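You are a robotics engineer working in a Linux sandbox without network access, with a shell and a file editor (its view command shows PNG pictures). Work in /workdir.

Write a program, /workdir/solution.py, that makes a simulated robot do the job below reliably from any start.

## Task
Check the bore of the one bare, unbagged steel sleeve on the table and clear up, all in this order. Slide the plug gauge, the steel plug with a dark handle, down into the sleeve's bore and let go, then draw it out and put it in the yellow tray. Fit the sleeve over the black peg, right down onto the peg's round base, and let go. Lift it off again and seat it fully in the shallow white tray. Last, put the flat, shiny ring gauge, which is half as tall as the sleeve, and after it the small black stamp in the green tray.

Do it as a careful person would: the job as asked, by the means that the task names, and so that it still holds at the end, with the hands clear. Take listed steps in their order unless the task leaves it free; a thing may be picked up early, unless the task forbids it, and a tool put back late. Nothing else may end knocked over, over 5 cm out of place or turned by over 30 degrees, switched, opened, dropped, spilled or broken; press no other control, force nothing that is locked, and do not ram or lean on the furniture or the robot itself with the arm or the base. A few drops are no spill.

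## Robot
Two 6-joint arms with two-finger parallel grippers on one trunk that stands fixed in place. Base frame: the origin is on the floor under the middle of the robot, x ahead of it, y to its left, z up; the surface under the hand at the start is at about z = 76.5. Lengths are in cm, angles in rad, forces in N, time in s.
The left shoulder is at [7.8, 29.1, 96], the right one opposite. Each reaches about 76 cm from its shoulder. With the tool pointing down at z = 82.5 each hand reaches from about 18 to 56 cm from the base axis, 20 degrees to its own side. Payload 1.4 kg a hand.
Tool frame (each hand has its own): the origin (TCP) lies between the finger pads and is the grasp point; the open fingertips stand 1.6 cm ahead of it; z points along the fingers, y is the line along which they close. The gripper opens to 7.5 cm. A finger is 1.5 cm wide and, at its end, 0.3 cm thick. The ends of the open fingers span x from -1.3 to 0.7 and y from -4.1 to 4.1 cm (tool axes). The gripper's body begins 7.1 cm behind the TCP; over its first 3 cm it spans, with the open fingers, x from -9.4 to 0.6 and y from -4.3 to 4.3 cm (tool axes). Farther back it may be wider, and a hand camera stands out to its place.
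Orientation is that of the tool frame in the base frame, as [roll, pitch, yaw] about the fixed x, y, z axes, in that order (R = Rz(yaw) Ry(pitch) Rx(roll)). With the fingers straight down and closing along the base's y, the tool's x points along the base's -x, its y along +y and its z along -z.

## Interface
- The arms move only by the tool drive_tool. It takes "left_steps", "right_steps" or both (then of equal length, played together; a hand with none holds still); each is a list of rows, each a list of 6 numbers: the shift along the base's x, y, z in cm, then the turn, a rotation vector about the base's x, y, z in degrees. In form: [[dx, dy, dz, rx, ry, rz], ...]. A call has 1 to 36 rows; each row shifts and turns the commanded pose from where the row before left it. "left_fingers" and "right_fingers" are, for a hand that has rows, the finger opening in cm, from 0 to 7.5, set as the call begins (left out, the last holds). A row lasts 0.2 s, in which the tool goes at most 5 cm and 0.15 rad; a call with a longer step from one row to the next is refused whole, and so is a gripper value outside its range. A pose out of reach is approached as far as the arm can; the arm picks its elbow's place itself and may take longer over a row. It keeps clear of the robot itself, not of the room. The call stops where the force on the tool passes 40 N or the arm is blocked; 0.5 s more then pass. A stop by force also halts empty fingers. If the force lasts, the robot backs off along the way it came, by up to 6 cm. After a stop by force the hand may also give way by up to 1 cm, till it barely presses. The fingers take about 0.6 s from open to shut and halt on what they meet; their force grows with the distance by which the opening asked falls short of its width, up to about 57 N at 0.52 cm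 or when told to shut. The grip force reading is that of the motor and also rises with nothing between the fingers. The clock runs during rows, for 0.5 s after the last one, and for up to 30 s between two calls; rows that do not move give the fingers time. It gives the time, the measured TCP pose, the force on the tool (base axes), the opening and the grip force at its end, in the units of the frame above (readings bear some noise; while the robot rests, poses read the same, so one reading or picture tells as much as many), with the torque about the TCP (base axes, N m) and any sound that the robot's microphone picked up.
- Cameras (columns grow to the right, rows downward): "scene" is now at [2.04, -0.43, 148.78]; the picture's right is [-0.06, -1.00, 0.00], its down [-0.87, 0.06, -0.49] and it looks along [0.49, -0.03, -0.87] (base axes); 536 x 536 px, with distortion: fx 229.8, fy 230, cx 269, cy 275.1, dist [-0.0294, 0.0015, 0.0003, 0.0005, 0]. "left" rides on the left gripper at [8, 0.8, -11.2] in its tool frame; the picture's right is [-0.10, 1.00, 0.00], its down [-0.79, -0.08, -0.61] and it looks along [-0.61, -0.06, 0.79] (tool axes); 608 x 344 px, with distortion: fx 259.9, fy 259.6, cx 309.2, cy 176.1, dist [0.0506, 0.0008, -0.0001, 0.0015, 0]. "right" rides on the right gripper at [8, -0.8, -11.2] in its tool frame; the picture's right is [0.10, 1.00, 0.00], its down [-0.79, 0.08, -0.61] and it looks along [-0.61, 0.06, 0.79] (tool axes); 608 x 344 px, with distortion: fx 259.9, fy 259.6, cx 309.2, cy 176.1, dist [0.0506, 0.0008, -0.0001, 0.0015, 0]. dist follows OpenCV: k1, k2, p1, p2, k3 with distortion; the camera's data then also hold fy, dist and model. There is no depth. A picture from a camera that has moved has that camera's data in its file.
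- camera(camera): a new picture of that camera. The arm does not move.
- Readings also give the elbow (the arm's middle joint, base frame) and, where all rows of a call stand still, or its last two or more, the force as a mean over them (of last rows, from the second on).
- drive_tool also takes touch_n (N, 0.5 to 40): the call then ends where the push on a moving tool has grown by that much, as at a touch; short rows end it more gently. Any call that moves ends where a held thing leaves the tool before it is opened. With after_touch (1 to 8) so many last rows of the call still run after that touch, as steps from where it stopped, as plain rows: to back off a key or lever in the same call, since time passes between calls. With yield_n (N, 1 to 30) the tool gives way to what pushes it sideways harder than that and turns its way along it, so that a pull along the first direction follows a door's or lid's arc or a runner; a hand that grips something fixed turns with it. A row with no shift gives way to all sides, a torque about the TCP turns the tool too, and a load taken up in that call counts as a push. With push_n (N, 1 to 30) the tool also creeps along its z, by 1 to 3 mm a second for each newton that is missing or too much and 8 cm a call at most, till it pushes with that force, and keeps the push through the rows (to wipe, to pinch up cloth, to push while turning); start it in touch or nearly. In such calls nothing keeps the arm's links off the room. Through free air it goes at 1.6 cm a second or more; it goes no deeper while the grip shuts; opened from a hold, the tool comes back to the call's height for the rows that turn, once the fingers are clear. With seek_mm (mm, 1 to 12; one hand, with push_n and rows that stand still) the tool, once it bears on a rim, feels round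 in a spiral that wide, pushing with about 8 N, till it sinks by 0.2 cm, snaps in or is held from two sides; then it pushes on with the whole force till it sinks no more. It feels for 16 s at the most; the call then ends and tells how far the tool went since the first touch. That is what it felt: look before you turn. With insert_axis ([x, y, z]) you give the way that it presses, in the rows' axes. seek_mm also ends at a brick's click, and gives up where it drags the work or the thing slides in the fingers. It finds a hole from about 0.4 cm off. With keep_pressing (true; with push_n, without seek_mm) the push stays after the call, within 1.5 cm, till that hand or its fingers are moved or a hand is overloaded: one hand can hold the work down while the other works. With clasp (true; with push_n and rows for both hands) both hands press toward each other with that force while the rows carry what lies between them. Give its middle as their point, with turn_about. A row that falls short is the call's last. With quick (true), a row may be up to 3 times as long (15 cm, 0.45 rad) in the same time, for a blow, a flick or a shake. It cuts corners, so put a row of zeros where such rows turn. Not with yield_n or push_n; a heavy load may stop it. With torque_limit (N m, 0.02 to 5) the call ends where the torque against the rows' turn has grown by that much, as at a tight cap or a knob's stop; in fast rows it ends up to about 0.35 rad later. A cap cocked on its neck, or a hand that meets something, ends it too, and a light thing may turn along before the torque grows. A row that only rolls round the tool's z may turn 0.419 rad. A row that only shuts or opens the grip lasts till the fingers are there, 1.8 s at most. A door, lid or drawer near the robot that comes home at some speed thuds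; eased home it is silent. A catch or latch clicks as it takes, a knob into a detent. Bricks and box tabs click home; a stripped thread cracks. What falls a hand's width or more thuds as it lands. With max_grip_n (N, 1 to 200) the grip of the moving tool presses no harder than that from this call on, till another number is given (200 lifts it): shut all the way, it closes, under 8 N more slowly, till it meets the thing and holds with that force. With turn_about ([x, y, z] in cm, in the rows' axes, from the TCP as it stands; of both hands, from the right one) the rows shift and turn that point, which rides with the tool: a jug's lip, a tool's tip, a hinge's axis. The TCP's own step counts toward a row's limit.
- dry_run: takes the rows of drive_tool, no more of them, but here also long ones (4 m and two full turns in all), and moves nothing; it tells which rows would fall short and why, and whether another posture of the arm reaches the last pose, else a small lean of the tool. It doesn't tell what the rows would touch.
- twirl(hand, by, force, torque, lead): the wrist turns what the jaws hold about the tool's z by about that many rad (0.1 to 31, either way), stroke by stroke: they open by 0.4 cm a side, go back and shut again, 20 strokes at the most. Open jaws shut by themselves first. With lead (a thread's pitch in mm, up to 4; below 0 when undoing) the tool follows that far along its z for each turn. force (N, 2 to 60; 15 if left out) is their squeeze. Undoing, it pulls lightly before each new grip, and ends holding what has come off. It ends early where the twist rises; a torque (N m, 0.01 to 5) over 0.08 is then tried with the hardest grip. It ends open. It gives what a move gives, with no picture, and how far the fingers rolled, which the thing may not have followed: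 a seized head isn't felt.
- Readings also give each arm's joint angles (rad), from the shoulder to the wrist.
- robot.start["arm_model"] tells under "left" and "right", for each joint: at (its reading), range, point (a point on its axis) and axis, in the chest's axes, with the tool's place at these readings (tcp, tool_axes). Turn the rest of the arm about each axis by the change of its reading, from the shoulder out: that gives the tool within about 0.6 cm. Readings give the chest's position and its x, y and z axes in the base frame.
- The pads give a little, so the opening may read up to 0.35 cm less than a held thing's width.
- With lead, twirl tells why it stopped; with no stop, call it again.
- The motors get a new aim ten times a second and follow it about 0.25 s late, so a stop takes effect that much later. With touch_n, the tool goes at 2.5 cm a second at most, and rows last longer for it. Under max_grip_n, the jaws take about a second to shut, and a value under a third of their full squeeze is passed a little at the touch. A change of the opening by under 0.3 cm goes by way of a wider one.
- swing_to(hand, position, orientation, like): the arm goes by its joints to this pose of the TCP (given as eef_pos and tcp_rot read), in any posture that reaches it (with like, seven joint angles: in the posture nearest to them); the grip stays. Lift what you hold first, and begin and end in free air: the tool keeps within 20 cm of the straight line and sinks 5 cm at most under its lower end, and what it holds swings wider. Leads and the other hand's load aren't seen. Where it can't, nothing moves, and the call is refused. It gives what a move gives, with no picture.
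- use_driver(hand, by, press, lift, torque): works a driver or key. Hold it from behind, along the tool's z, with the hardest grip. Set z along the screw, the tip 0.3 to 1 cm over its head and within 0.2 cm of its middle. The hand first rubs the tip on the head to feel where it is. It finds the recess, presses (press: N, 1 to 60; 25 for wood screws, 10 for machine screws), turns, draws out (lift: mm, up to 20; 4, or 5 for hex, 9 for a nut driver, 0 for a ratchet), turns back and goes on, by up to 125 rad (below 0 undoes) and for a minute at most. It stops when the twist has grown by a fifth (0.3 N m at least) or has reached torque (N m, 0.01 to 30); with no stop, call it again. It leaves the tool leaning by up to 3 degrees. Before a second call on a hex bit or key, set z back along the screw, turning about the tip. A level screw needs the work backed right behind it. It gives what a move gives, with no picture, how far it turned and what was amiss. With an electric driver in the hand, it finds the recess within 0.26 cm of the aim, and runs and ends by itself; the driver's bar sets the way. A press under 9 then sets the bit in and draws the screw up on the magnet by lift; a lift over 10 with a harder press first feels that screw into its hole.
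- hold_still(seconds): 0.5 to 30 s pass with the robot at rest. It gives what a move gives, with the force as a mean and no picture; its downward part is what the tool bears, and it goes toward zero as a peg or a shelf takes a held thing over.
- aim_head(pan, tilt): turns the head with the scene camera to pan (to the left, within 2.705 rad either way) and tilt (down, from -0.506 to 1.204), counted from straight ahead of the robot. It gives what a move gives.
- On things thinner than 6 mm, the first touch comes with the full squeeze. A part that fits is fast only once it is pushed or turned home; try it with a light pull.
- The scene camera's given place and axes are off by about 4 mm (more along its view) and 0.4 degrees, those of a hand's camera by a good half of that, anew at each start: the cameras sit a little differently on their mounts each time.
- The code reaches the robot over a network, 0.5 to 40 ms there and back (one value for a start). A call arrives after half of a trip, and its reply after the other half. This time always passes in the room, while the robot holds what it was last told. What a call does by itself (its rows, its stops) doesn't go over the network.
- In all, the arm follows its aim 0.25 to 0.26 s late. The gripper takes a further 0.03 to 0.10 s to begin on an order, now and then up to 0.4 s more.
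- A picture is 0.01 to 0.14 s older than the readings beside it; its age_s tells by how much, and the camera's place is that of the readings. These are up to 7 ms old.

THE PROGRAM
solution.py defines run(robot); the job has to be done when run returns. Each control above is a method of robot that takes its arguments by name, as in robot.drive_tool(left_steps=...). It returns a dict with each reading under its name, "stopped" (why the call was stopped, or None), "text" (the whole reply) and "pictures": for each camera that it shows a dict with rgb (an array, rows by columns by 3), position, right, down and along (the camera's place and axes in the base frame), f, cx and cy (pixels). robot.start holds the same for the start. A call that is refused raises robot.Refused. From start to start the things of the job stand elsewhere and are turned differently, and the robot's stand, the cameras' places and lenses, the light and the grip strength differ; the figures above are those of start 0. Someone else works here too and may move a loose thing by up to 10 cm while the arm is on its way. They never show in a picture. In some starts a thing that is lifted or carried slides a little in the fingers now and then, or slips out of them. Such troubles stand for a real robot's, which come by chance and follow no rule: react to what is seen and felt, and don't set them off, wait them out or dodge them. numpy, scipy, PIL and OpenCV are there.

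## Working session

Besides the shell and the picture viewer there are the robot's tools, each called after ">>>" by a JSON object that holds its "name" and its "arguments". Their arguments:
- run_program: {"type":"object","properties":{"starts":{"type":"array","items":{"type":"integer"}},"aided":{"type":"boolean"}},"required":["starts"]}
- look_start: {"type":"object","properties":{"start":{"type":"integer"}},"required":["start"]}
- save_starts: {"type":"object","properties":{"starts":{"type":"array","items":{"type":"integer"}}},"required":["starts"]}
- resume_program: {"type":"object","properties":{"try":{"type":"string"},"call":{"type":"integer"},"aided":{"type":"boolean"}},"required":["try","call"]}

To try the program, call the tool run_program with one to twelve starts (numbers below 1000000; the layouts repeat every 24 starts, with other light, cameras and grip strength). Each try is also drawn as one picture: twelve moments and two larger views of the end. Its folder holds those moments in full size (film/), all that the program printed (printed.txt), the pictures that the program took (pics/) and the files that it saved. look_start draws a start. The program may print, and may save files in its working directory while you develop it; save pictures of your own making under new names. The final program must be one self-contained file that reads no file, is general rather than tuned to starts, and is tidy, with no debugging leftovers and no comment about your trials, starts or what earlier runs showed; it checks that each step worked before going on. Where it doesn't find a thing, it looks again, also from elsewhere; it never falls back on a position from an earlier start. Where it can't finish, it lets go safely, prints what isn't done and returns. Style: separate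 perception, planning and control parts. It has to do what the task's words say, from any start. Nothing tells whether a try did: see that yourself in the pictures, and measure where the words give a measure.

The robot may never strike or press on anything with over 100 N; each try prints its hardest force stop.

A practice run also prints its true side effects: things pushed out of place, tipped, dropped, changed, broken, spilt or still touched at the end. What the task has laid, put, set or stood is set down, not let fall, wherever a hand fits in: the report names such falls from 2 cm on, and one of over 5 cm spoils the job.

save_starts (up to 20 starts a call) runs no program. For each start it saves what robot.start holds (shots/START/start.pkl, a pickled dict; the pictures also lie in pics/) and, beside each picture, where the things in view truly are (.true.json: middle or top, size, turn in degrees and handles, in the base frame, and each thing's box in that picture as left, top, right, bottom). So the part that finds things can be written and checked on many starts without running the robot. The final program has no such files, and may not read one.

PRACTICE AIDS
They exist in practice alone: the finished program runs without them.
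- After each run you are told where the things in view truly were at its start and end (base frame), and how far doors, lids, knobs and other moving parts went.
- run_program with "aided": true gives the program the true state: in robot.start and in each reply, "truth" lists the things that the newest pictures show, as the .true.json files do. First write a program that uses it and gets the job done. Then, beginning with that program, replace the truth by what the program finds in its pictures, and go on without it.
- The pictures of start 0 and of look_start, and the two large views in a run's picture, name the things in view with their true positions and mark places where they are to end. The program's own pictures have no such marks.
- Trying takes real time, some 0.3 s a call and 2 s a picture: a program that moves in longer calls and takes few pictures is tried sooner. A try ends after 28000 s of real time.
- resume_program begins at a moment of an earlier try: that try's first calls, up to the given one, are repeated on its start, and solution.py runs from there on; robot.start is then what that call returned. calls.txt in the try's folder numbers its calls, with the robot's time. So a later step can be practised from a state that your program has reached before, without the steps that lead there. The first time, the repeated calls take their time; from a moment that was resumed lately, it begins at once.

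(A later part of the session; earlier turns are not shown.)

View /workdir/view/a.png

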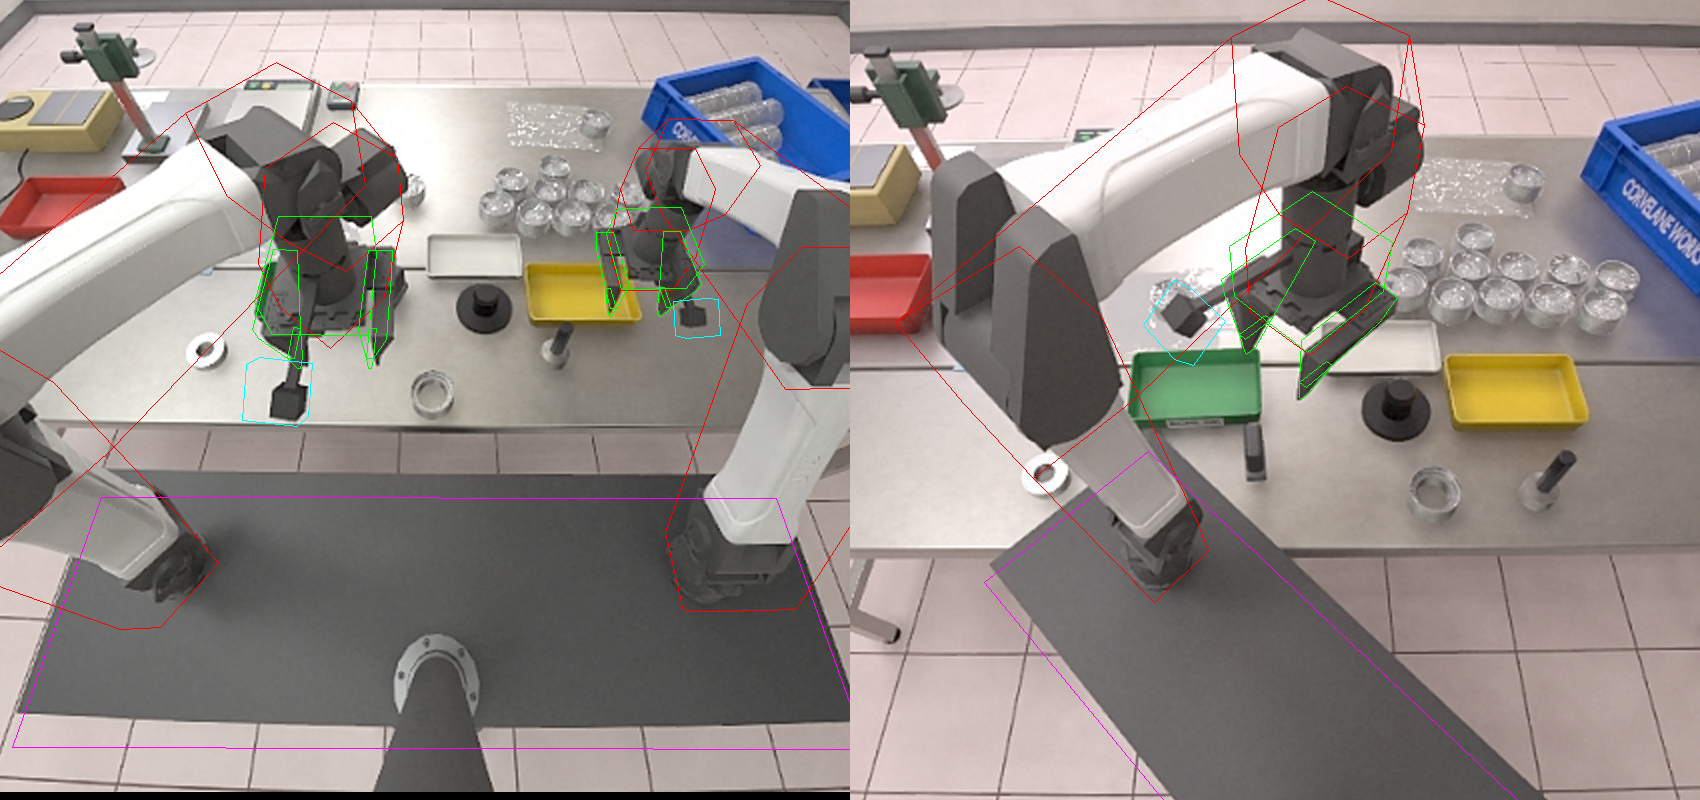

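```bash
cd /workdir; ls -la . src dev view runs | head -120; cat src/a_base.py
```

```text
.:
total 40
drwxr-xr-x  9 agent agent 4096 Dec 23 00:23 .
drwxr-xr-x 22 root  root  4096 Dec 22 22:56 ..
drwxr-xr-x  3 agent agent 4096 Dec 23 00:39 dev
drwxr-xr-x  2 agent agent 4096 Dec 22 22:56 pics
drwxr-xr-x  6 agent agent 4096 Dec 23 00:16 runs
drwxr-xr-x 66 agent agent 4096 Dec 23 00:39 shots
-rw-r--r--  1 agent agent 1842 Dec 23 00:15 solution.py
drwxr-xr-x  2 agent agent 4096 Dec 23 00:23 src
drwxr-xr-x  3 agent agent 4096 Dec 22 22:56 start0
drwxr-xr-x  2 agent agent 4096 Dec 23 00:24 view

dev:
total 132
drwxr-xr-x 3 agent agent  4096 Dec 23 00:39 .
drwxr-xr-x 9 agent agent  4096 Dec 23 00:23 ..
drwxr-xr-x 2 agent agent  4096 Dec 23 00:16 __pycache__
-rwxr-xr-x 1 agent agent   106 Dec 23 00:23 build.sh
-rw-r--r-- 1 agent agent  2262 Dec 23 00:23 cal1.py
-rw-r--r-- 1 agent agent  3576 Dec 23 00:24 cal2.py
-rw-r--r-- 1 agent agent  2090 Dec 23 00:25 cal3.py
-rw-r--r-- 1 agent agent  2072 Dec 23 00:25 cal4.py
-rw-r--r-- 1 agent agent   555 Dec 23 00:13 crop.py
-rw-r--r-- 1 agent agent  1008 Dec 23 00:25 dims.pkl
-rw-r--r-- 1 agent agent  1743 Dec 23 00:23 dv.py
-rw-r--r-- 1 agent agent  2447 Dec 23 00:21 fg.py
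-rw-r--r-- 1 agent agent  1044 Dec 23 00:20 fr.py
-rw-r--r-- 1 agent agent  2813 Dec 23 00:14 kin0.py
-rw-r--r-- 1 agent agent   622 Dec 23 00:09 lay.py
-rw-r--r-- 1 agent agent   597 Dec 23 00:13 mm.py
-rw-r--r-- 1 agent agent   370 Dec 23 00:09 mont.py
-rw-r--r-- 1 agent agent   467 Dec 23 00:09 mont2.py
-rw-r--r-- 1 agent agent   679 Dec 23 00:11 ov.py
-rw-r--r-- 1 agent agent 21318 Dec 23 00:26 poses.pkl
-rw-r--r-- 1 agent agent 19140 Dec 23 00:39 sol.py
-rw-r--r-- 1 agent agent   965 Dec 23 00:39 t1.py
-rw-r--r-- 1 agent agent  2529 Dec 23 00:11 tr.py
-rw-r--r-- 1 agent agent  1676 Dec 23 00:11 xl.py

runs:
total 24
drwxr-xr-x 6 agent agent 4096 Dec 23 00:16 .
drwxr-xr-x 9 agent agent 4096 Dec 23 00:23 ..
drwxr-xr-x 4 agent agent 4096 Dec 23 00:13 003_start0
drwxr-xr-x 4 agent agent 4096 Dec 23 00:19 004_start0
drwxr-xr-x 4 agent agent 4096 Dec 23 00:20 004_start13
drwxr-xr-x 4 agent agent 4096 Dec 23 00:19 004_start4

src:
total 32
drwxr-xr-x 2 agent agent  4096 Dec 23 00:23 .
drwxr-xr-x 9 agent agent  4096 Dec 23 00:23 ..
-rw-r--r-- 1 agent agent 10820 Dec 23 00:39 a_base.py
-rw-r--r-- 1 agent agent  8320 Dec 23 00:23 b_view.py

view:
total 24000
drwxr-xr-x 2 agent agent    4096 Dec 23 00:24 .
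drwxr-xr-x 9 agent agent    4096 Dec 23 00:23 ..
-rw-r--r-- 1 agent agent 3258161 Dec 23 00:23 004_start0.png
-rw-r--r-- 1 agent agent 3106815 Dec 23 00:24 004_start13.png
-rw-r--r-- 1 agent agent 3087766 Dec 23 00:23 004_start4.png
-rw-r--r-- 1 agent agent 1616315 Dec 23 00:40 a.png
-rw-r--r-- 1 agent agent 3289311 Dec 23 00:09 h.png
-rw-r--r-- 1 agent agent 2431756 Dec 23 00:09 m0.png
-rw-r--r-- 1 agent agent 2596401 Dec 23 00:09 m1.png
-rw-r--r-- 1 agent agent 2474045 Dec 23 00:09 m2.png
-rw-r--r-- 1 agent agent 2688588 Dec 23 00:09 m3.png
"""Check a steel sleeve's bore with plug gauge and peg, then clear the bench.

Lengths are in cm and angles in rad. A pose is a 4 x 4 matrix in the base frame.
The file has five parts: geometry, perception, planning, control and the job itself.
"""
from dataclasses import dataclass, field

import cv2
import numpy as np
from scipy.spatial import ConvexHull
from scipy.spatial.transform import Rotation

TABLE = 76.5
UP = np.array([0.0, 0.0, 1.0])
DEG = np.pi / 180
OPEN = 7.5


class Trouble(Exception):
    """A step did not work out; it may be tried again."""


# ======================================================================================
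# Geometry
# ======================================================================================

def unit(v):
    return v / np.maximum(np.linalg.norm(v, axis=-1, keepdims=True), 1e-12)


def turn(rotvec):
    rotvec = np.asarray(rotvec, float)
    return Rotation.from_rotvec(rotvec.reshape(-1, 3)).as_matrix().reshape(rotvec.shape + (3,))


def rotvec_of(matrix):
    return Rotation.from_matrix(matrix).as_rotvec()


def pose(place=(0, 0, 0), axes=np.eye(3)):
    """One pose, or a stack of them."""
    place, axes = np.asarray(place, float), np.asarray(axes, float)
    out = np.zeros(np.broadcast_shapes(place.shape[:-1], axes.shape[:-2]) + (4, 4))
    out[..., :3, :3], out[..., :3, 3], out[..., 3, 3] = axes, place, 1
    return out


def inverse(T):
    back = np.swapaxes(T[..., :3, :3], -1, -2)
    return pose(-(back @ T[..., :3, 3:])[..., 0], back)


def apply(T, points):
    return points @ np.swapaxes(T[..., :3, :3], -1, -2) + T[..., None, :3, 3]


def nudged(T, twist):
    """T shifted by twist[:3] and turned about its own origin by twist[3:]."""
    twist = np.asarray(twist, float)
    return pose(T[..., :3, 3] + twist[..., :3], turn(twist[..., 3:]) @ T[..., :3, :3])


def twist_between(start, end):
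    return np.r_[end[:3, 3] - start[:3, 3], rotvec_of(end[:3, :3] @ start[:3, :3].T)]


def shifted(T, shift):
    return pose(T[..., :3, 3] + shift, T[..., :3, :3])


def standing(x, y, yaw=0.0, z=TABLE):
    return pose([x, y, z], turn(yaw * UP))


def yaw_of(T):
    return np.arctan2(T[1, 0], T[0, 0])


def lean_of(T):
    return np.arccos(np.clip(T[2, 2], -1, 1))


def wrap(angle, period=2 * np.pi):
    return (angle + period / 2) % period - period / 2


def section(half_x, half_y, corner, z):
    """Outline of a level rectangle with round corners, a circle if all three sizes agree."""
    count = 13 if corner > 1.4 else 5
    rim = []
    for k, (sx, sy) in enumerate([(1, 1), (-1, 1), (-1, -1), (1, -1)]):
        a = (k + np.linspace(0, 1, count)) * np.pi / 2
        rim.append(np.c_[sx * (half_x - corner) + corner * np.cos(a),
                         sy * (half_y - corner) + corner * np.sin(a), np.full(count, z)])
    return np.concatenate(rim)


class Solid:
    """A convex solid with sample points along its edges."""

    def __init__(self, corners, paint=None, spacing=0.5):
        corners = np.unique(np.round(corners, 6), axis=0)
        hull = ConvexHull(corners)
        self.corners, self.paint = corners, paint
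        self.faces = np.unique(np.round(hull.equations, 5), axis=0)
        rows = []
        for face, (triangle, others) in enumerate(zip(hull.simplices, hull.neighbors)):
            for k, other in enumerate(others):
                one, two = hull.equations[face, :3], hull.equations[other, :3]
                if other < face or one @ two > 0.99999:
                    continue
                a, b = corners[np.delete(triangle, k)]
                count = max(1, round(np.linalg.norm(b - a) / spacing))
                rows += [[a + (b - a) * (i + 0.5) / count, unit(b - a), one, two] for i in range(count)]
        self.points, self.tangents, self.side_a, self.side_b = np.array(rows).transpose(1, 0, 2)
        self.sharp = (self.side_a * self.side_b).sum(1) < np.cos(50 * DEG)

    def span(self, eye, points, grow):
        """Where the rays from eye (0) through points (1) enter and leave the grown solid."""
        height = self.faces[:, :3] @ eye + self.faces[:, 3] - grow
        slope = (points - eye) @ self.faces[:, :3].T
        at = -height / np.where(np.abs(slope) < 1e-9, 1e-9, slope)
        return np.where(slope < 0, at, 0).max(1), np.where(slope >= 0, at, np.inf).min(1)

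    def hides(self, eye, points, grow):
        enter, leave = self.span(eye, points, grow)
        return (enter < leave) & (enter < 1)

    def meets(self, eye, points, grow):
        enter, leave = self.span(eye, points, grow)
        return enter < leave


class Shape:
    """An upright thing made of stacked convex parts; the origin is the middle of its foot.

    parts: (paint, sections) each; rings: (radius, height) of edges seen through its mouth;
    floor: height of the inner floor if it is a tray.
    """

    def __init__(self, parts, rings=(), floor=None):
        self.parts = [np.array(sections, float) for _, sections in parts]
        self.solids = [Solid(np.concatenate([section(*s) for s in sections]), paint, 0.8 if floor else 0.5)
                       for paint, sections in parts]
        self.rings, self.floor = rings, floor
        sections = np.concatenate(self.parts)
        self.half, self.height = sections[:, :2].max(0), sections[:, 3].max()
        self.round = self.half[0] == self.half[1]


def disc(radius, z):
    return radius, radius, radius, z


SHAPES = {
    "sleeve": Shape([("steel", [disc(3.38, 0), disc(3.38, 3.3), disc(3.28, 3.42)])],
                    rings=[(3.28, 3.42), (2.32, 2.15)]),
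    "plug": Shape([("steel", [disc(2.22, 0), disc(2.29, 0.3), disc(2.29, 2.6)]),
                   ("dark", [disc(1.05, 2.9), disc(1.05, 10.85)])]),
    "peg": Shape([("dark", [disc(4.97, 0), disc(4.97, 1.1)]),
                  ("dark", [disc(2.22, 1.1), disc(2.22, 4.97), disc(1.8, 5.8)])]),
    "ring": Shape([("steel", [disc(3.1, 0), disc(3.1, 1.83)])], rings=[(1.46, 1.83)]),
    "stamp": Shape([("dark", [(2.78, 1.35, 0.2, 0), (2.78, 1.35, 0.2, 1.5)]),
                    ("dark", [(2.64, 1.2, 0.74, 1.5), (2.64, 1.2, 0.74, 6.3), (2.2, 0.76, 0.3, 6.78)])]),
    "yellow tray": Shape([("yellow", [(8.6, 5.1, 0.3, 0), (9.5, 6.0, 1.2, 3.45)])], floor=0.2),
    "green tray": Shape([("green", [(8.6, 5.1, 0.3, 0), (9.5, 6.0, 1.2, 3.45)])], floor=0.2),
    "white tray": Shape([("white", [(8.25, 4.25, 0.3, 0), (9.0, 5.0, 1.1, 1.87)])], floor=0.3),
}

# One finger in tool axes, with y counted outward from its pad.
FINGER_TIP = np.array([[0.5, 0, 1.45], [0.5, 0.25, 1.45], [-0.8, 0, 1.4], [-0.8, 0.25, 1.4],
                       [0.5, 0, -1.0], [0.5, 0.8, -1.0], [-3.1, 0, -1.0], [-3.1, 0.8, -1.0]])
FINGER_ROOT = np.array([[0.5, 0, -1.0], [0.5, 0.8, -1.0], [-3.1, 0, -1.0], [-3.1, 0.8, -1.0],
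                        [0.5, 2.5, -5.3], [-7.3, 2.5, -5.3], [0.5, 0, -7.1], [0.5, 2.6, -7.1],
                        [-9.1, 0, -7.1], [-9.1, 2.6, -7.1]])
FINGERS = [(side, Solid(part * [1, side, 1], "dark", 0.3)) for side in (-1, 1) for part in (FINGER_TIP, FINGER_ROOT)]
PALM = Solid(np.array([[x, y, z] for x in (-9.4, 0.6) for y in (-4.6, 4.6) for z in (-6.3, -12.0)]))


def hand_solids(tool, opening):
    """The gripper as (solid, pose) pairs."""
    return [(solid, tool @ pose([0, side * opening / 2, 0])) for side, solid in FINGERS] + [(PALM, tool)]


def angle_about(u, v, axis):
    return np.arctan2(np.cross(u, v) @ axis, (u * v).sum(-1) - (u @ axis) * (v @ axis))


def spin(axis, angles):
    return turn(np.multiply.outer(angles, axis))


class Chain:
    """Kinematics of one arm: yaw, three parallel pitch joints, wrist yaw and roll."""

    def __init__(self, model, chest):
        ranges = np.array(model["range"])
        self.moving = ranges[:, 1] > ranges[:, 0]
        self.ranges, self.rest = ranges[self.moving], np.array(model["at"])[self.moving]
        self.points = apply(chest, np.array(model["point"])[self.moving])
        self.axes = unit(np.array(model["axis"])[self.moving] @ chest[:3, :3].T)
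        self.tool = chest @ pose(model["tcp"], Rotation.from_matrix(np.array(model["tool_axes"]).T).as_matrix())
        self.wrist = self.points[4] + self.axes[4] * ((self.points[5] - self.points[4]) @ self.axes[4])
        self.foot = self.points[0]

    def frames(self, joints):
        """Each joint's point and axis, and the tool's pose."""
        T, points, axes = np.eye(4), [], []
        for point, axis, angle in zip(self.points, self.axes, joints - self.rest):
            points.append(T[:3, :3] @ point + T[:3, 3])
            axes.append(T[:3, :3] @ axis)
            R = turn(axis * angle)
            T = T @ pose(point - R @ point, R)
        return np.array(points), np.array(axes), T @ self.tool

    def jacobian(self, joints):
        points, axes, tool = self.frames(joints)
        return np.c_[np.cross(axes, tool[:3, 3] - points), axes].T

    def solve(self, tools):
        """Joint angles for a stack of tool poses, and the length that the arm has to spare."""
        P, A = self.points, self.axes
        moved = tools @ inverse(self.tool)
        wrist = apply(moved, self.wrist[None])[:, 0]
        swing = angle_about(self.wrist - P[0], wrist - P[0], A[0])
        back = spin(A[0], -swing)
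        rest, wrist = back @ moved[:, :3, :3], P[0] + (back @ (wrist - P[0])[..., None])[..., 0]
        roll_axis = rest @ A[5]
        sense = np.sign(np.cross(A[4], A[5]) @ A[1])
        yaw = sense * (np.arcsin(np.clip(roll_axis @ A[1], -1, 1)) - np.arcsin(A[5] @ A[1]))
        pitch = angle_about(spin(A[4], yaw) @ A[5], roll_axis, A[1])
        roll = rotvec_of(np.swapaxes(spin(A[1], pitch) @ spin(A[4], yaw), 1, 2) @ rest) @ A[5]
        span = wrist + spin(A[1], pitch) @ (P[3] - self.wrist) - P[1]
        upper, fore = P[2] - P[1], P[3] - P[2]
        a, b, c = np.linalg.norm(upper), np.linalg.norm(fore), np.linalg.norm(span, axis=1)
        bend = angle_about(upper, fore, A[2])
        elbow = np.sign(bend) * np.arccos(np.clip((c * c - a * a - b * b) / (2 * a * b), -1, 1)) - bend
        shoulder = angle_about(upper + spin(A[2], elbow) @ fore, span, A[1])
        joints = self.rest + np.c_[swing, shoulder, elbow, pitch - shoulder - elbow, yaw, roll]
        middle = self.ranges.mean(1)
        return middle + wrap(joints - middle), a + b - c

    def solids(self, joints):
        """Rough boxes round the links, for what they hide from a camera."""
        points, axes, tool = self.frames(joints)
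        ends = [points[0], points[2], points[3], points[4], apply(tool, np.array([[-4.3, 0, -8.0]]))[0]]
        cube = np.array([[x, y, z] for x in (-1, 1) for y in (-1, 1) for z in (-1, 1)])
        cube = cube @ np.array([axes[1], np.cross(UP, axes[1]), UP])
        return [Solid(np.r_[a + 3.8 * cube, b + 3.8 * cube], spacing=99) for a, b in zip(ends, ends[1:])]
```

```bash
cd /workdir; cat src/b_view.py; cat dev/dv.py; cat dev/cal1.py; cat dev/xl.py; cat dev/build.sh
```

```text
# ======================================================================================
# Perception
# ======================================================================================

PAINTS = ("steel", "white", "dark", "yellow", "green")
CONTRAST = {"steel": 10.0, "white": 10.0, "dark": 25.0, "yellow": 25.0, "green": 12.0}


def sample(image, pixels):
    """Bilinear look-up of any array of pixel places."""
    flat = pixels.reshape(-1, 2).astype(np.float32)
    count = len(flat)
    flat = np.concatenate([flat, np.zeros((-count % 1024, 2), np.float32)]).reshape(-1, 1024, 2)
    values = cv2.remap(image, flat, None, cv2.INTER_LINEAR, borderMode=cv2.BORDER_CONSTANT)
    return values.reshape((-1,) + image.shape[2:])[:count].reshape(pixels.shape[:-1] + image.shape[2:])


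class View:
    """A picture, its lens and the camera's pose."""

    def __init__(self, picture):
        self.lens = picture
        axes = np.array([picture["right"], picture["down"], picture["along"]], float).T
        self.camera = pose(picture["position"], Rotation.from_matrix(axes).as_matrix())
        self.rgb = picture["rgb"].astype(np.float32)
        self.size = np.array(self.rgb.shape[1::-1])
        red, green, blue = cv2.split(self.rgb)
        grey = (red + green + blue) / 3
        self.paint = {"steel": grey, "white": grey, "dark": -grey,
                      "yellow": (red + green) / 2 - blue, "green": green - (red + blue) / 2}
        self.blockers = []
        self._slopes = {}

    @property
    def eye(self):
        return self.camera[:3, 3]

    def pixels(self, seen):
        """Pixels of points given in camera axes."""
        depth = np.maximum(seen[..., 2], 0.5)
        x, y = np.clip(seen[..., 0] / depth, -2, 2), np.clip(seen[..., 1] / depth, -2, 2)
        k1, k2, p1, p2, k3 = self.lens.get("dist", np.zeros(5))
        r2 = x * x + y * y
        gain = 1 + r2 * (k1 + r2 * (k2 + r2 * k3))
        return np.stack([self.lens["f"] * (x * gain + 2 * p1 * x * y + p2 * (r2 + 2 * x * x)) + self.lens["cx"],
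                         self.lens.get("fy", self.lens["f"]) * (y * gain + p1 * (r2 + 2 * y * y) + 2 * p2 * x * y)
                         + self.lens["cy"]], -1)

    def project(self, points):
        return self.pixels(apply(inverse(self.camera), points))

    def shows(self, points):
        """Which points lie in the frame."""
        seen = apply(inverse(self.camera), points)
        at = self.pixels(seen)
        return (seen[:, 2] > 3) & (at > 3).all(1) & (at < self.size - 4).all(1)

    def slope(self, paint, blur):
        """Gradient of a paint, scaled so that a sharp step reads as its height."""
        if (paint, blur) not in self._slopes:
            smooth = cv2.GaussianBlur(self.paint[paint], (0, 0), blur)
            gain = np.sqrt(2 * np.pi * (blur ** 2 + 1)) / 8
            self._slopes[paint, blur] = cv2.merge([cv2.Sobel(smooth, -1, 1, 0, scale=gain),
                                                   cv2.Sobel(smooth, -1, 0, 1, scale=gain)])
        return self._slopes[paint, blur]


@dataclass
class Contour:
    """Visible edge points of a thing in its own axes, with their outward normals in the picture."""
    points: np.ndarray
    normals: np.ndarray
    paints: np.ndarray
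    signed: np.ndarray
    share: float = 0.0

    def __len__(self):
        return len(self.points)

    def groups(self):
        return [(paint, self.paints == paint) for paint in np.unique(self.paints)]


def ring_edges(shape, eye):
    """Edges inside a bore that show through its mouth."""
    mouth, top = shape.rings[0]
    for radius, z in shape.rings:
        a = np.linspace(0, 2 * np.pi, 40, endpoint=False)
        outward = np.c_[np.cos(a), np.sin(a), 0 * a]
        points = outward * radius + z * UP
        exits = points + (eye - points) * (top - z) / max(eye[2] - z, 1e-3)
        seen = np.linalg.norm(exits[:, :2], axis=1) < mouth + (0.01 if z == top else -0.12)
        yield points[seen], np.cross(UP, outward[seen]), outward[seen], "steel", np.zeros(seen.sum(), bool)


def solid_edges(solid, others, eye):
    """Outline and front creases of a solid that the other solids of its thing leave in sight."""
    sight = eye - solid.points
    front_a, front_b = (solid.side_a * sight).sum(1) > 0, (solid.side_b * sight).sum(1) > 0
    outline = front_a != front_b
    seen = outline | (front_a & front_b & solid.sharp)
    points, outline = solid.points[seen], outline[seen]
    clear = np.ones(len(points), bool)
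    for other in others:
        clear &= ~other.hides(eye, points, 0.03)
        if other.paint == solid.paint:
            outline &= ~other.meets(eye, points, 0.0)
    signed = outline & (solid.paint in ("dark", "yellow", "green"))
    if solid.paint in ("dark", "yellow", "green"):
        clear &= outline
    return points[clear], solid.tangents[seen][clear], (solid.side_a + solid.side_b)[seen][clear], solid.paint, signed[clear]


def contour_of(view, shape, at, blockers=()):
    """What the view should show of a shape at a pose, past the blockers' (solid, pose) pairs."""
    eye = apply(inverse(at), view.eye[None])[0]
    edges = [solid_edges(solid, [s for s in shape.solids if s is not solid], eye) for solid in shape.solids]
    if shape.rings:
        edges += ring_edges(shape, eye)
    points, tangents, outward, signed = (np.concatenate([e[k] for e in edges]) for k in (0, 1, 2, 4))
    paints = np.concatenate([np.full(len(e[0]), e[3], "U6") for e in edges])
    world = apply(at, points)
    keep = view.shows(world)
    margin = 3 * np.linalg.norm(eye) / view.lens["f"]
    for solid, place in blockers:
        if keep.any():
            back = inverse(place)
            near = margin * min(1.0, np.linalg.norm(place[:3, 3] - view.eye) / np.linalg.norm(eye))
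            keep[keep] = ~solid.hides(apply(back, view.eye[None])[0], apply(back, world[keep]), near)
    here = view.project(world[keep])
    along = unit(view.project(apply(at, (points + 0.02 * tangents)[keep])) - here)
    normals = np.c_[along[:, 1], -along[:, 0]]
    out = view.project(apply(at, (points + 0.02 * outward)[keep])) - here
    normals *= np.where((normals * out).sum(1) < 0, -1, 1)[:, None]
    return Contour(points[keep], normals, paints[keep], signed[keep], keep.mean() if len(keep) else 0.0)


def agreement(view, contour, pixels, blur):
    """Per edge point, from 0 to 1: does the picture have an edge of the right way there?"""
    out = np.zeros(pixels.shape[:-1], np.float32)
    for paint, which in contour.groups():
        slope, normals = sample(view.slope(paint, blur), pixels[..., which, :]), contour.normals[which]
        across = -(slope[..., 0] * normals[:, 0] + slope[..., 1] * normals[:, 1])
        along = np.abs(slope[..., 0] * normals[:, 1] - slope[..., 1] * normals[:, 0])
        across = np.where(contour.signed[which], across, np.abs(across))
        out[..., which] = (across - along) / (np.abs(across) + along + CONTRAST[paint])
    return np.maximum(out, -0.2)


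def find_edges(view, contour, pixels, reach):
    """Distance along each normal to the likeliest edge nearby, and how much it is to be trusted."""
    steps = np.arange(-reach - 0.5, reach + 0.51, 0.5)
    probes = pixels[:, None] + steps[:, None] * contour.normals[:, None]
    strength = np.zeros(probes.shape[:2])
    for paint, which in contour.groups():
        slope, normals = sample(view.slope(paint, 0.7), probes[which]), contour.normals[which, None]
        across = -(slope * normals).sum(-1)
        along = np.abs(slope[..., 0] * normals[..., 1] - slope[..., 1] * normals[..., 0])
        across = np.where(contour.signed[which, None], across, np.abs(across))
        strength[which] = across * (across > 0.8 * along) / CONTRAST[paint]
    before, middle, after = strength[:, :-2], strength[:, 1:-1], strength[:, 2:]
    peaks = np.where((middle >= before) & (middle > after) & (before > 0) & (after > 0), middle, 0)
    best = (np.sqrt(peaks) * np.exp(-0.5 * (steps[1:-1] / (0.7 * reach)) ** 2)).argmax(1)
    rows = np.arange(len(best))
    low, top, high = before[rows, best], middle[rows, best], after[rows, best]
    offset = steps[1:-1][best] + 0.25 * (high - low) / np.maximum(2 * top - low - high, 1e-6)
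    found = peaks[rows, best]
    return np.where(found > 0, offset, 0), found ** 2 / (found ** 2 + 1)

import sys;sys.path.insert(0,'/workdir/dev')
import pickle,json,numpy as np,cv2
from sol import *
import sol
np.set_printoptions(suppress=True,linewidth=220,precision=2)
NAMES={'bare steel sleeve':'sleeve','plug gauge':'plug','black bore gauge peg':'peg','30 mm ring gauge':'ring','pre-inked inspection stamp':'stamp','yellow sample tray':'yellow tray','green bore-ok tray':'green tray','white to-measure tray':'white tray'}
def truth(things,out=None):
    out={} if out is None else out
    for x in things:
        if x['name'] in NAMES and 'centre' in x: out[NAMES[x['name']]]=standing(x['centre'][0],x['centre'][1],x['yaw']*DEG,x['foot_top_z'][0])
    return out
def tool_of(o,h): return pose(o[h+'_eef_pos'],Rotation.from_euler('xyz',o[h+'_tcp_rot']).as_matrix())
def draw(view,items,K=2,g=.7):
    im=(255*(view.rgb[:,:,::-1]/255)**g).astype(np.uint8);im=cv2.resize(im,None,fx=K,fy=K,interpolation=cv2.INTER_CUBIC)
    for c,T in items:
        for u,s in zip(view.project(apply(T,c.points)),c.signed):
            cv2.circle(im,tuple(np.round(((u+.5)*K-.5)*8).astype(int)),8,(0,0,255) if s else (255,0,255),-1,cv2.LINE_AA,3)
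    return im
def grid(ims,cols,out):
    H=max(i.shape[0] for i in ims);W=max(i.shape[1] for i in ims)
    ims=[cv2.copyMakeBorder(i,0,H-i.shape[0],0,W-i.shape[1],0) for i in ims]
    while len(ims)%cols: ims.append(ims[0]*0)
    cv2.imwrite(out,np.vstack([np.hstack(ims[i:i+cols]) for i in range(0,len(ims),cols)]))
def shots(run):
    log=pickle.load(open(f'/workdir/runs/{run}/log.pkl','rb'));T={}
    for t,o in log: truth(o.get('truth',[]),T)
    out=[]
    for t,o in log:
        if 'right_opening' in o: last=o
        for c,p in o.get('pictures',{}).items(): out.append((t,c,p,last))
    return T,out
from dv import *
def blockers(T,name,tool,op):
    return hand_solids(tool,op)+[(s,T[n]) for n in T if n!=name and not SHAPES[n].floor for s in SHAPES[n].solids]
def coarse(v,T,tool,op):
    rng=np.random.default_rng(0);mount=inverse(tool)@v.camera
    sig=np.r_[.4,.4,.4,.05,.05,.05];mu=np.zeros(6);cov=np.diag(sig**2)
    for blur,n in((6,1500),(4,500),(3,400),(2,400),(1.5,400)):
        tl=nudged(tool,mu);v.camera=tl@mount
        C={k:contour_of(v,SHAPES[k],T[k],blockers(T,k,tl,op)) for k in T}
        X=rng.multivariate_normal(mu,cov,n);back=inverse(nudged(tool,X)@mount);sc=0
        for k,c in C.items():
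            if len(c)>8: sc=sc+agreement(v,c,v.pixels(apply(back,apply(T[k],c.points))),blur).sum(1)*(.3 if k in('sleeve','ring','white tray') and blur>2 else 1)
        e=X[np.argsort(-sc)[:20]];mu=e.mean(0);cov=np.cov(e.T)*1.3+np.diag(sig**2)*.003
    tl=nudged(tool,mu);v.camera=tl@mount;return tl,mount
def refine(v,T,tl,mount,op,use,reaches=(4,3,2,2)):
    for reach in reaches:
        H=np.diag(1/np.r_[1,1,1,.1,.1,.1]**2);b=np.zeros(6);st={}
        for k in use:
            c=contour_of(v,SHAPES[k],T[k],blockers(T,k,tl,op))
            if len(c)<8: continue
            W=apply(T[k],c.points);u=v.project(W);d,w=find_edges(v,c,u,reach)
            g=np.stack([((v.project(W+.01*e)-u)*c.normals).sum(1)/.01 for e in np.eye(3)],1);J=-np.c_[g,np.cross(W-tl[:3,3],g)]
            w=w/(1+(d/(reach/2.5))**2);H+=J.T@(J*w[:,None]);b+=J.T@(w*d);st[k]=(c,d,w)
        tl=nudged(tl,np.linalg.solve(H,b));v.camera=tl@mount
    return tl,st
if __name__=='__main__':
  res={}
  for run in('004_start0','004_start4','004_start13'):
    T,S=shots(run);ims=[]
    for i,(t,c,p,o) in enumerate(S):
        if c=='scene' or (t=='fing' and o[c+'_opening']<7): continue
        v=View(p);tool=tool_of(o,c);op=o[c+'_opening']
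        tl,mount=coarse(v,T,tool,op);tl,st=refine(v,T,tl,mount,op,T);res[run,i]=tl
        tw=twist_between(tool,tl)
        if run=='004_start0': print(i,t,c,tw[:3],tw[3:]/DEG,'tool',tl[:3,:3].T@tw[3:]/DEG,{k[:3]:round(float(x[2].mean()),2) for k,x in st.items()})
        if i%5==0: ims.append(draw(v,[(x[0],T[k]) for k,x in st.items()],1.4))
    grid(ims[1:7],2,f'view/{run}.png')
  pickle.dump(res,open('dev/poses.pkl','wb'))
import numpy as np,pickle,os
from scipy.spatial.transform import Rotation as Rot
np.set_printoptions(suppress=True,linewidth=200,precision=2)
def tool_R(yaw,pitch=0):
    return (Rot.from_euler('z',yaw,degrees=True)*Rot.from_euler('y',-pitch,degrees=True)).as_matrix()@np.diag([-1.,1,-1])
class X:
    def __init__(s,robot):
        s.r=robot;s.last=robot.start;s.log=[('start',robot.start)];s.cmd={}
        for h in('left','right'): s.cmd[h]=s.pose(h)
    def pose(s,h): return np.array(s.last[h+'_eef_pos'],float),Rot.from_euler('xyz',s.last[h+'_tcp_rot']).as_matrix()
    def call(s,name,tag='',**k):
        o=getattr(s.r,name)(**k)
        if 'left_eef_pos' in o: s.last=o
        s.log.append((tag or name,o));return o
    def go(s,h,p,R=None,v=3.,still=1,tag='',quiet=False,**k):
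        p0,R0=s.cmd[h];R=R0 if R is None else R;p=np.array(p,float)
        w=Rot.from_matrix(R@R0.T).as_rotvec();n=int(max(1,np.ceil(np.linalg.norm(p-p0)/v),np.ceil(np.linalg.norm(w)/.12)))
        rows=[list(map(float,np.r_[(p-p0)/n,np.degrees(w)/n]))]*n+[[0]*6]*still
        while rows:
            o=s.call('drive_tool',tag,**{h+'_steps':rows[:36]},**k);rows=rows[36:]
        s.cmd[h]=(p,R);q,Q=s.pose(h)
        if not quiet: print(tag,h,'t',o['clock'],'cmd',p,'err',q-p,'rot err',np.degrees(Rot.from_matrix(Q@R.T).as_rotvec()),'F',o[h+'_ft_force'],'open',o[h+'_opening'],o[h+'_gripper_force'],o['stopped'],list(o.get('pictures',{})))
        return o
    def truth(s,name,key='centre'):
        for _,o in reversed(s.log):
            for t in o.get('truth',[]):
                if name in t['name'] and key in t: return t
    def save(s): pickle.dump(s.log,open('log.pkl','wb'))
#!/bin/bash
cd /workdir; cat src/[a-z]_*.py > dev/sol.py; [ "$1" = s ] && cp dev/sol.py solution.py; true
```

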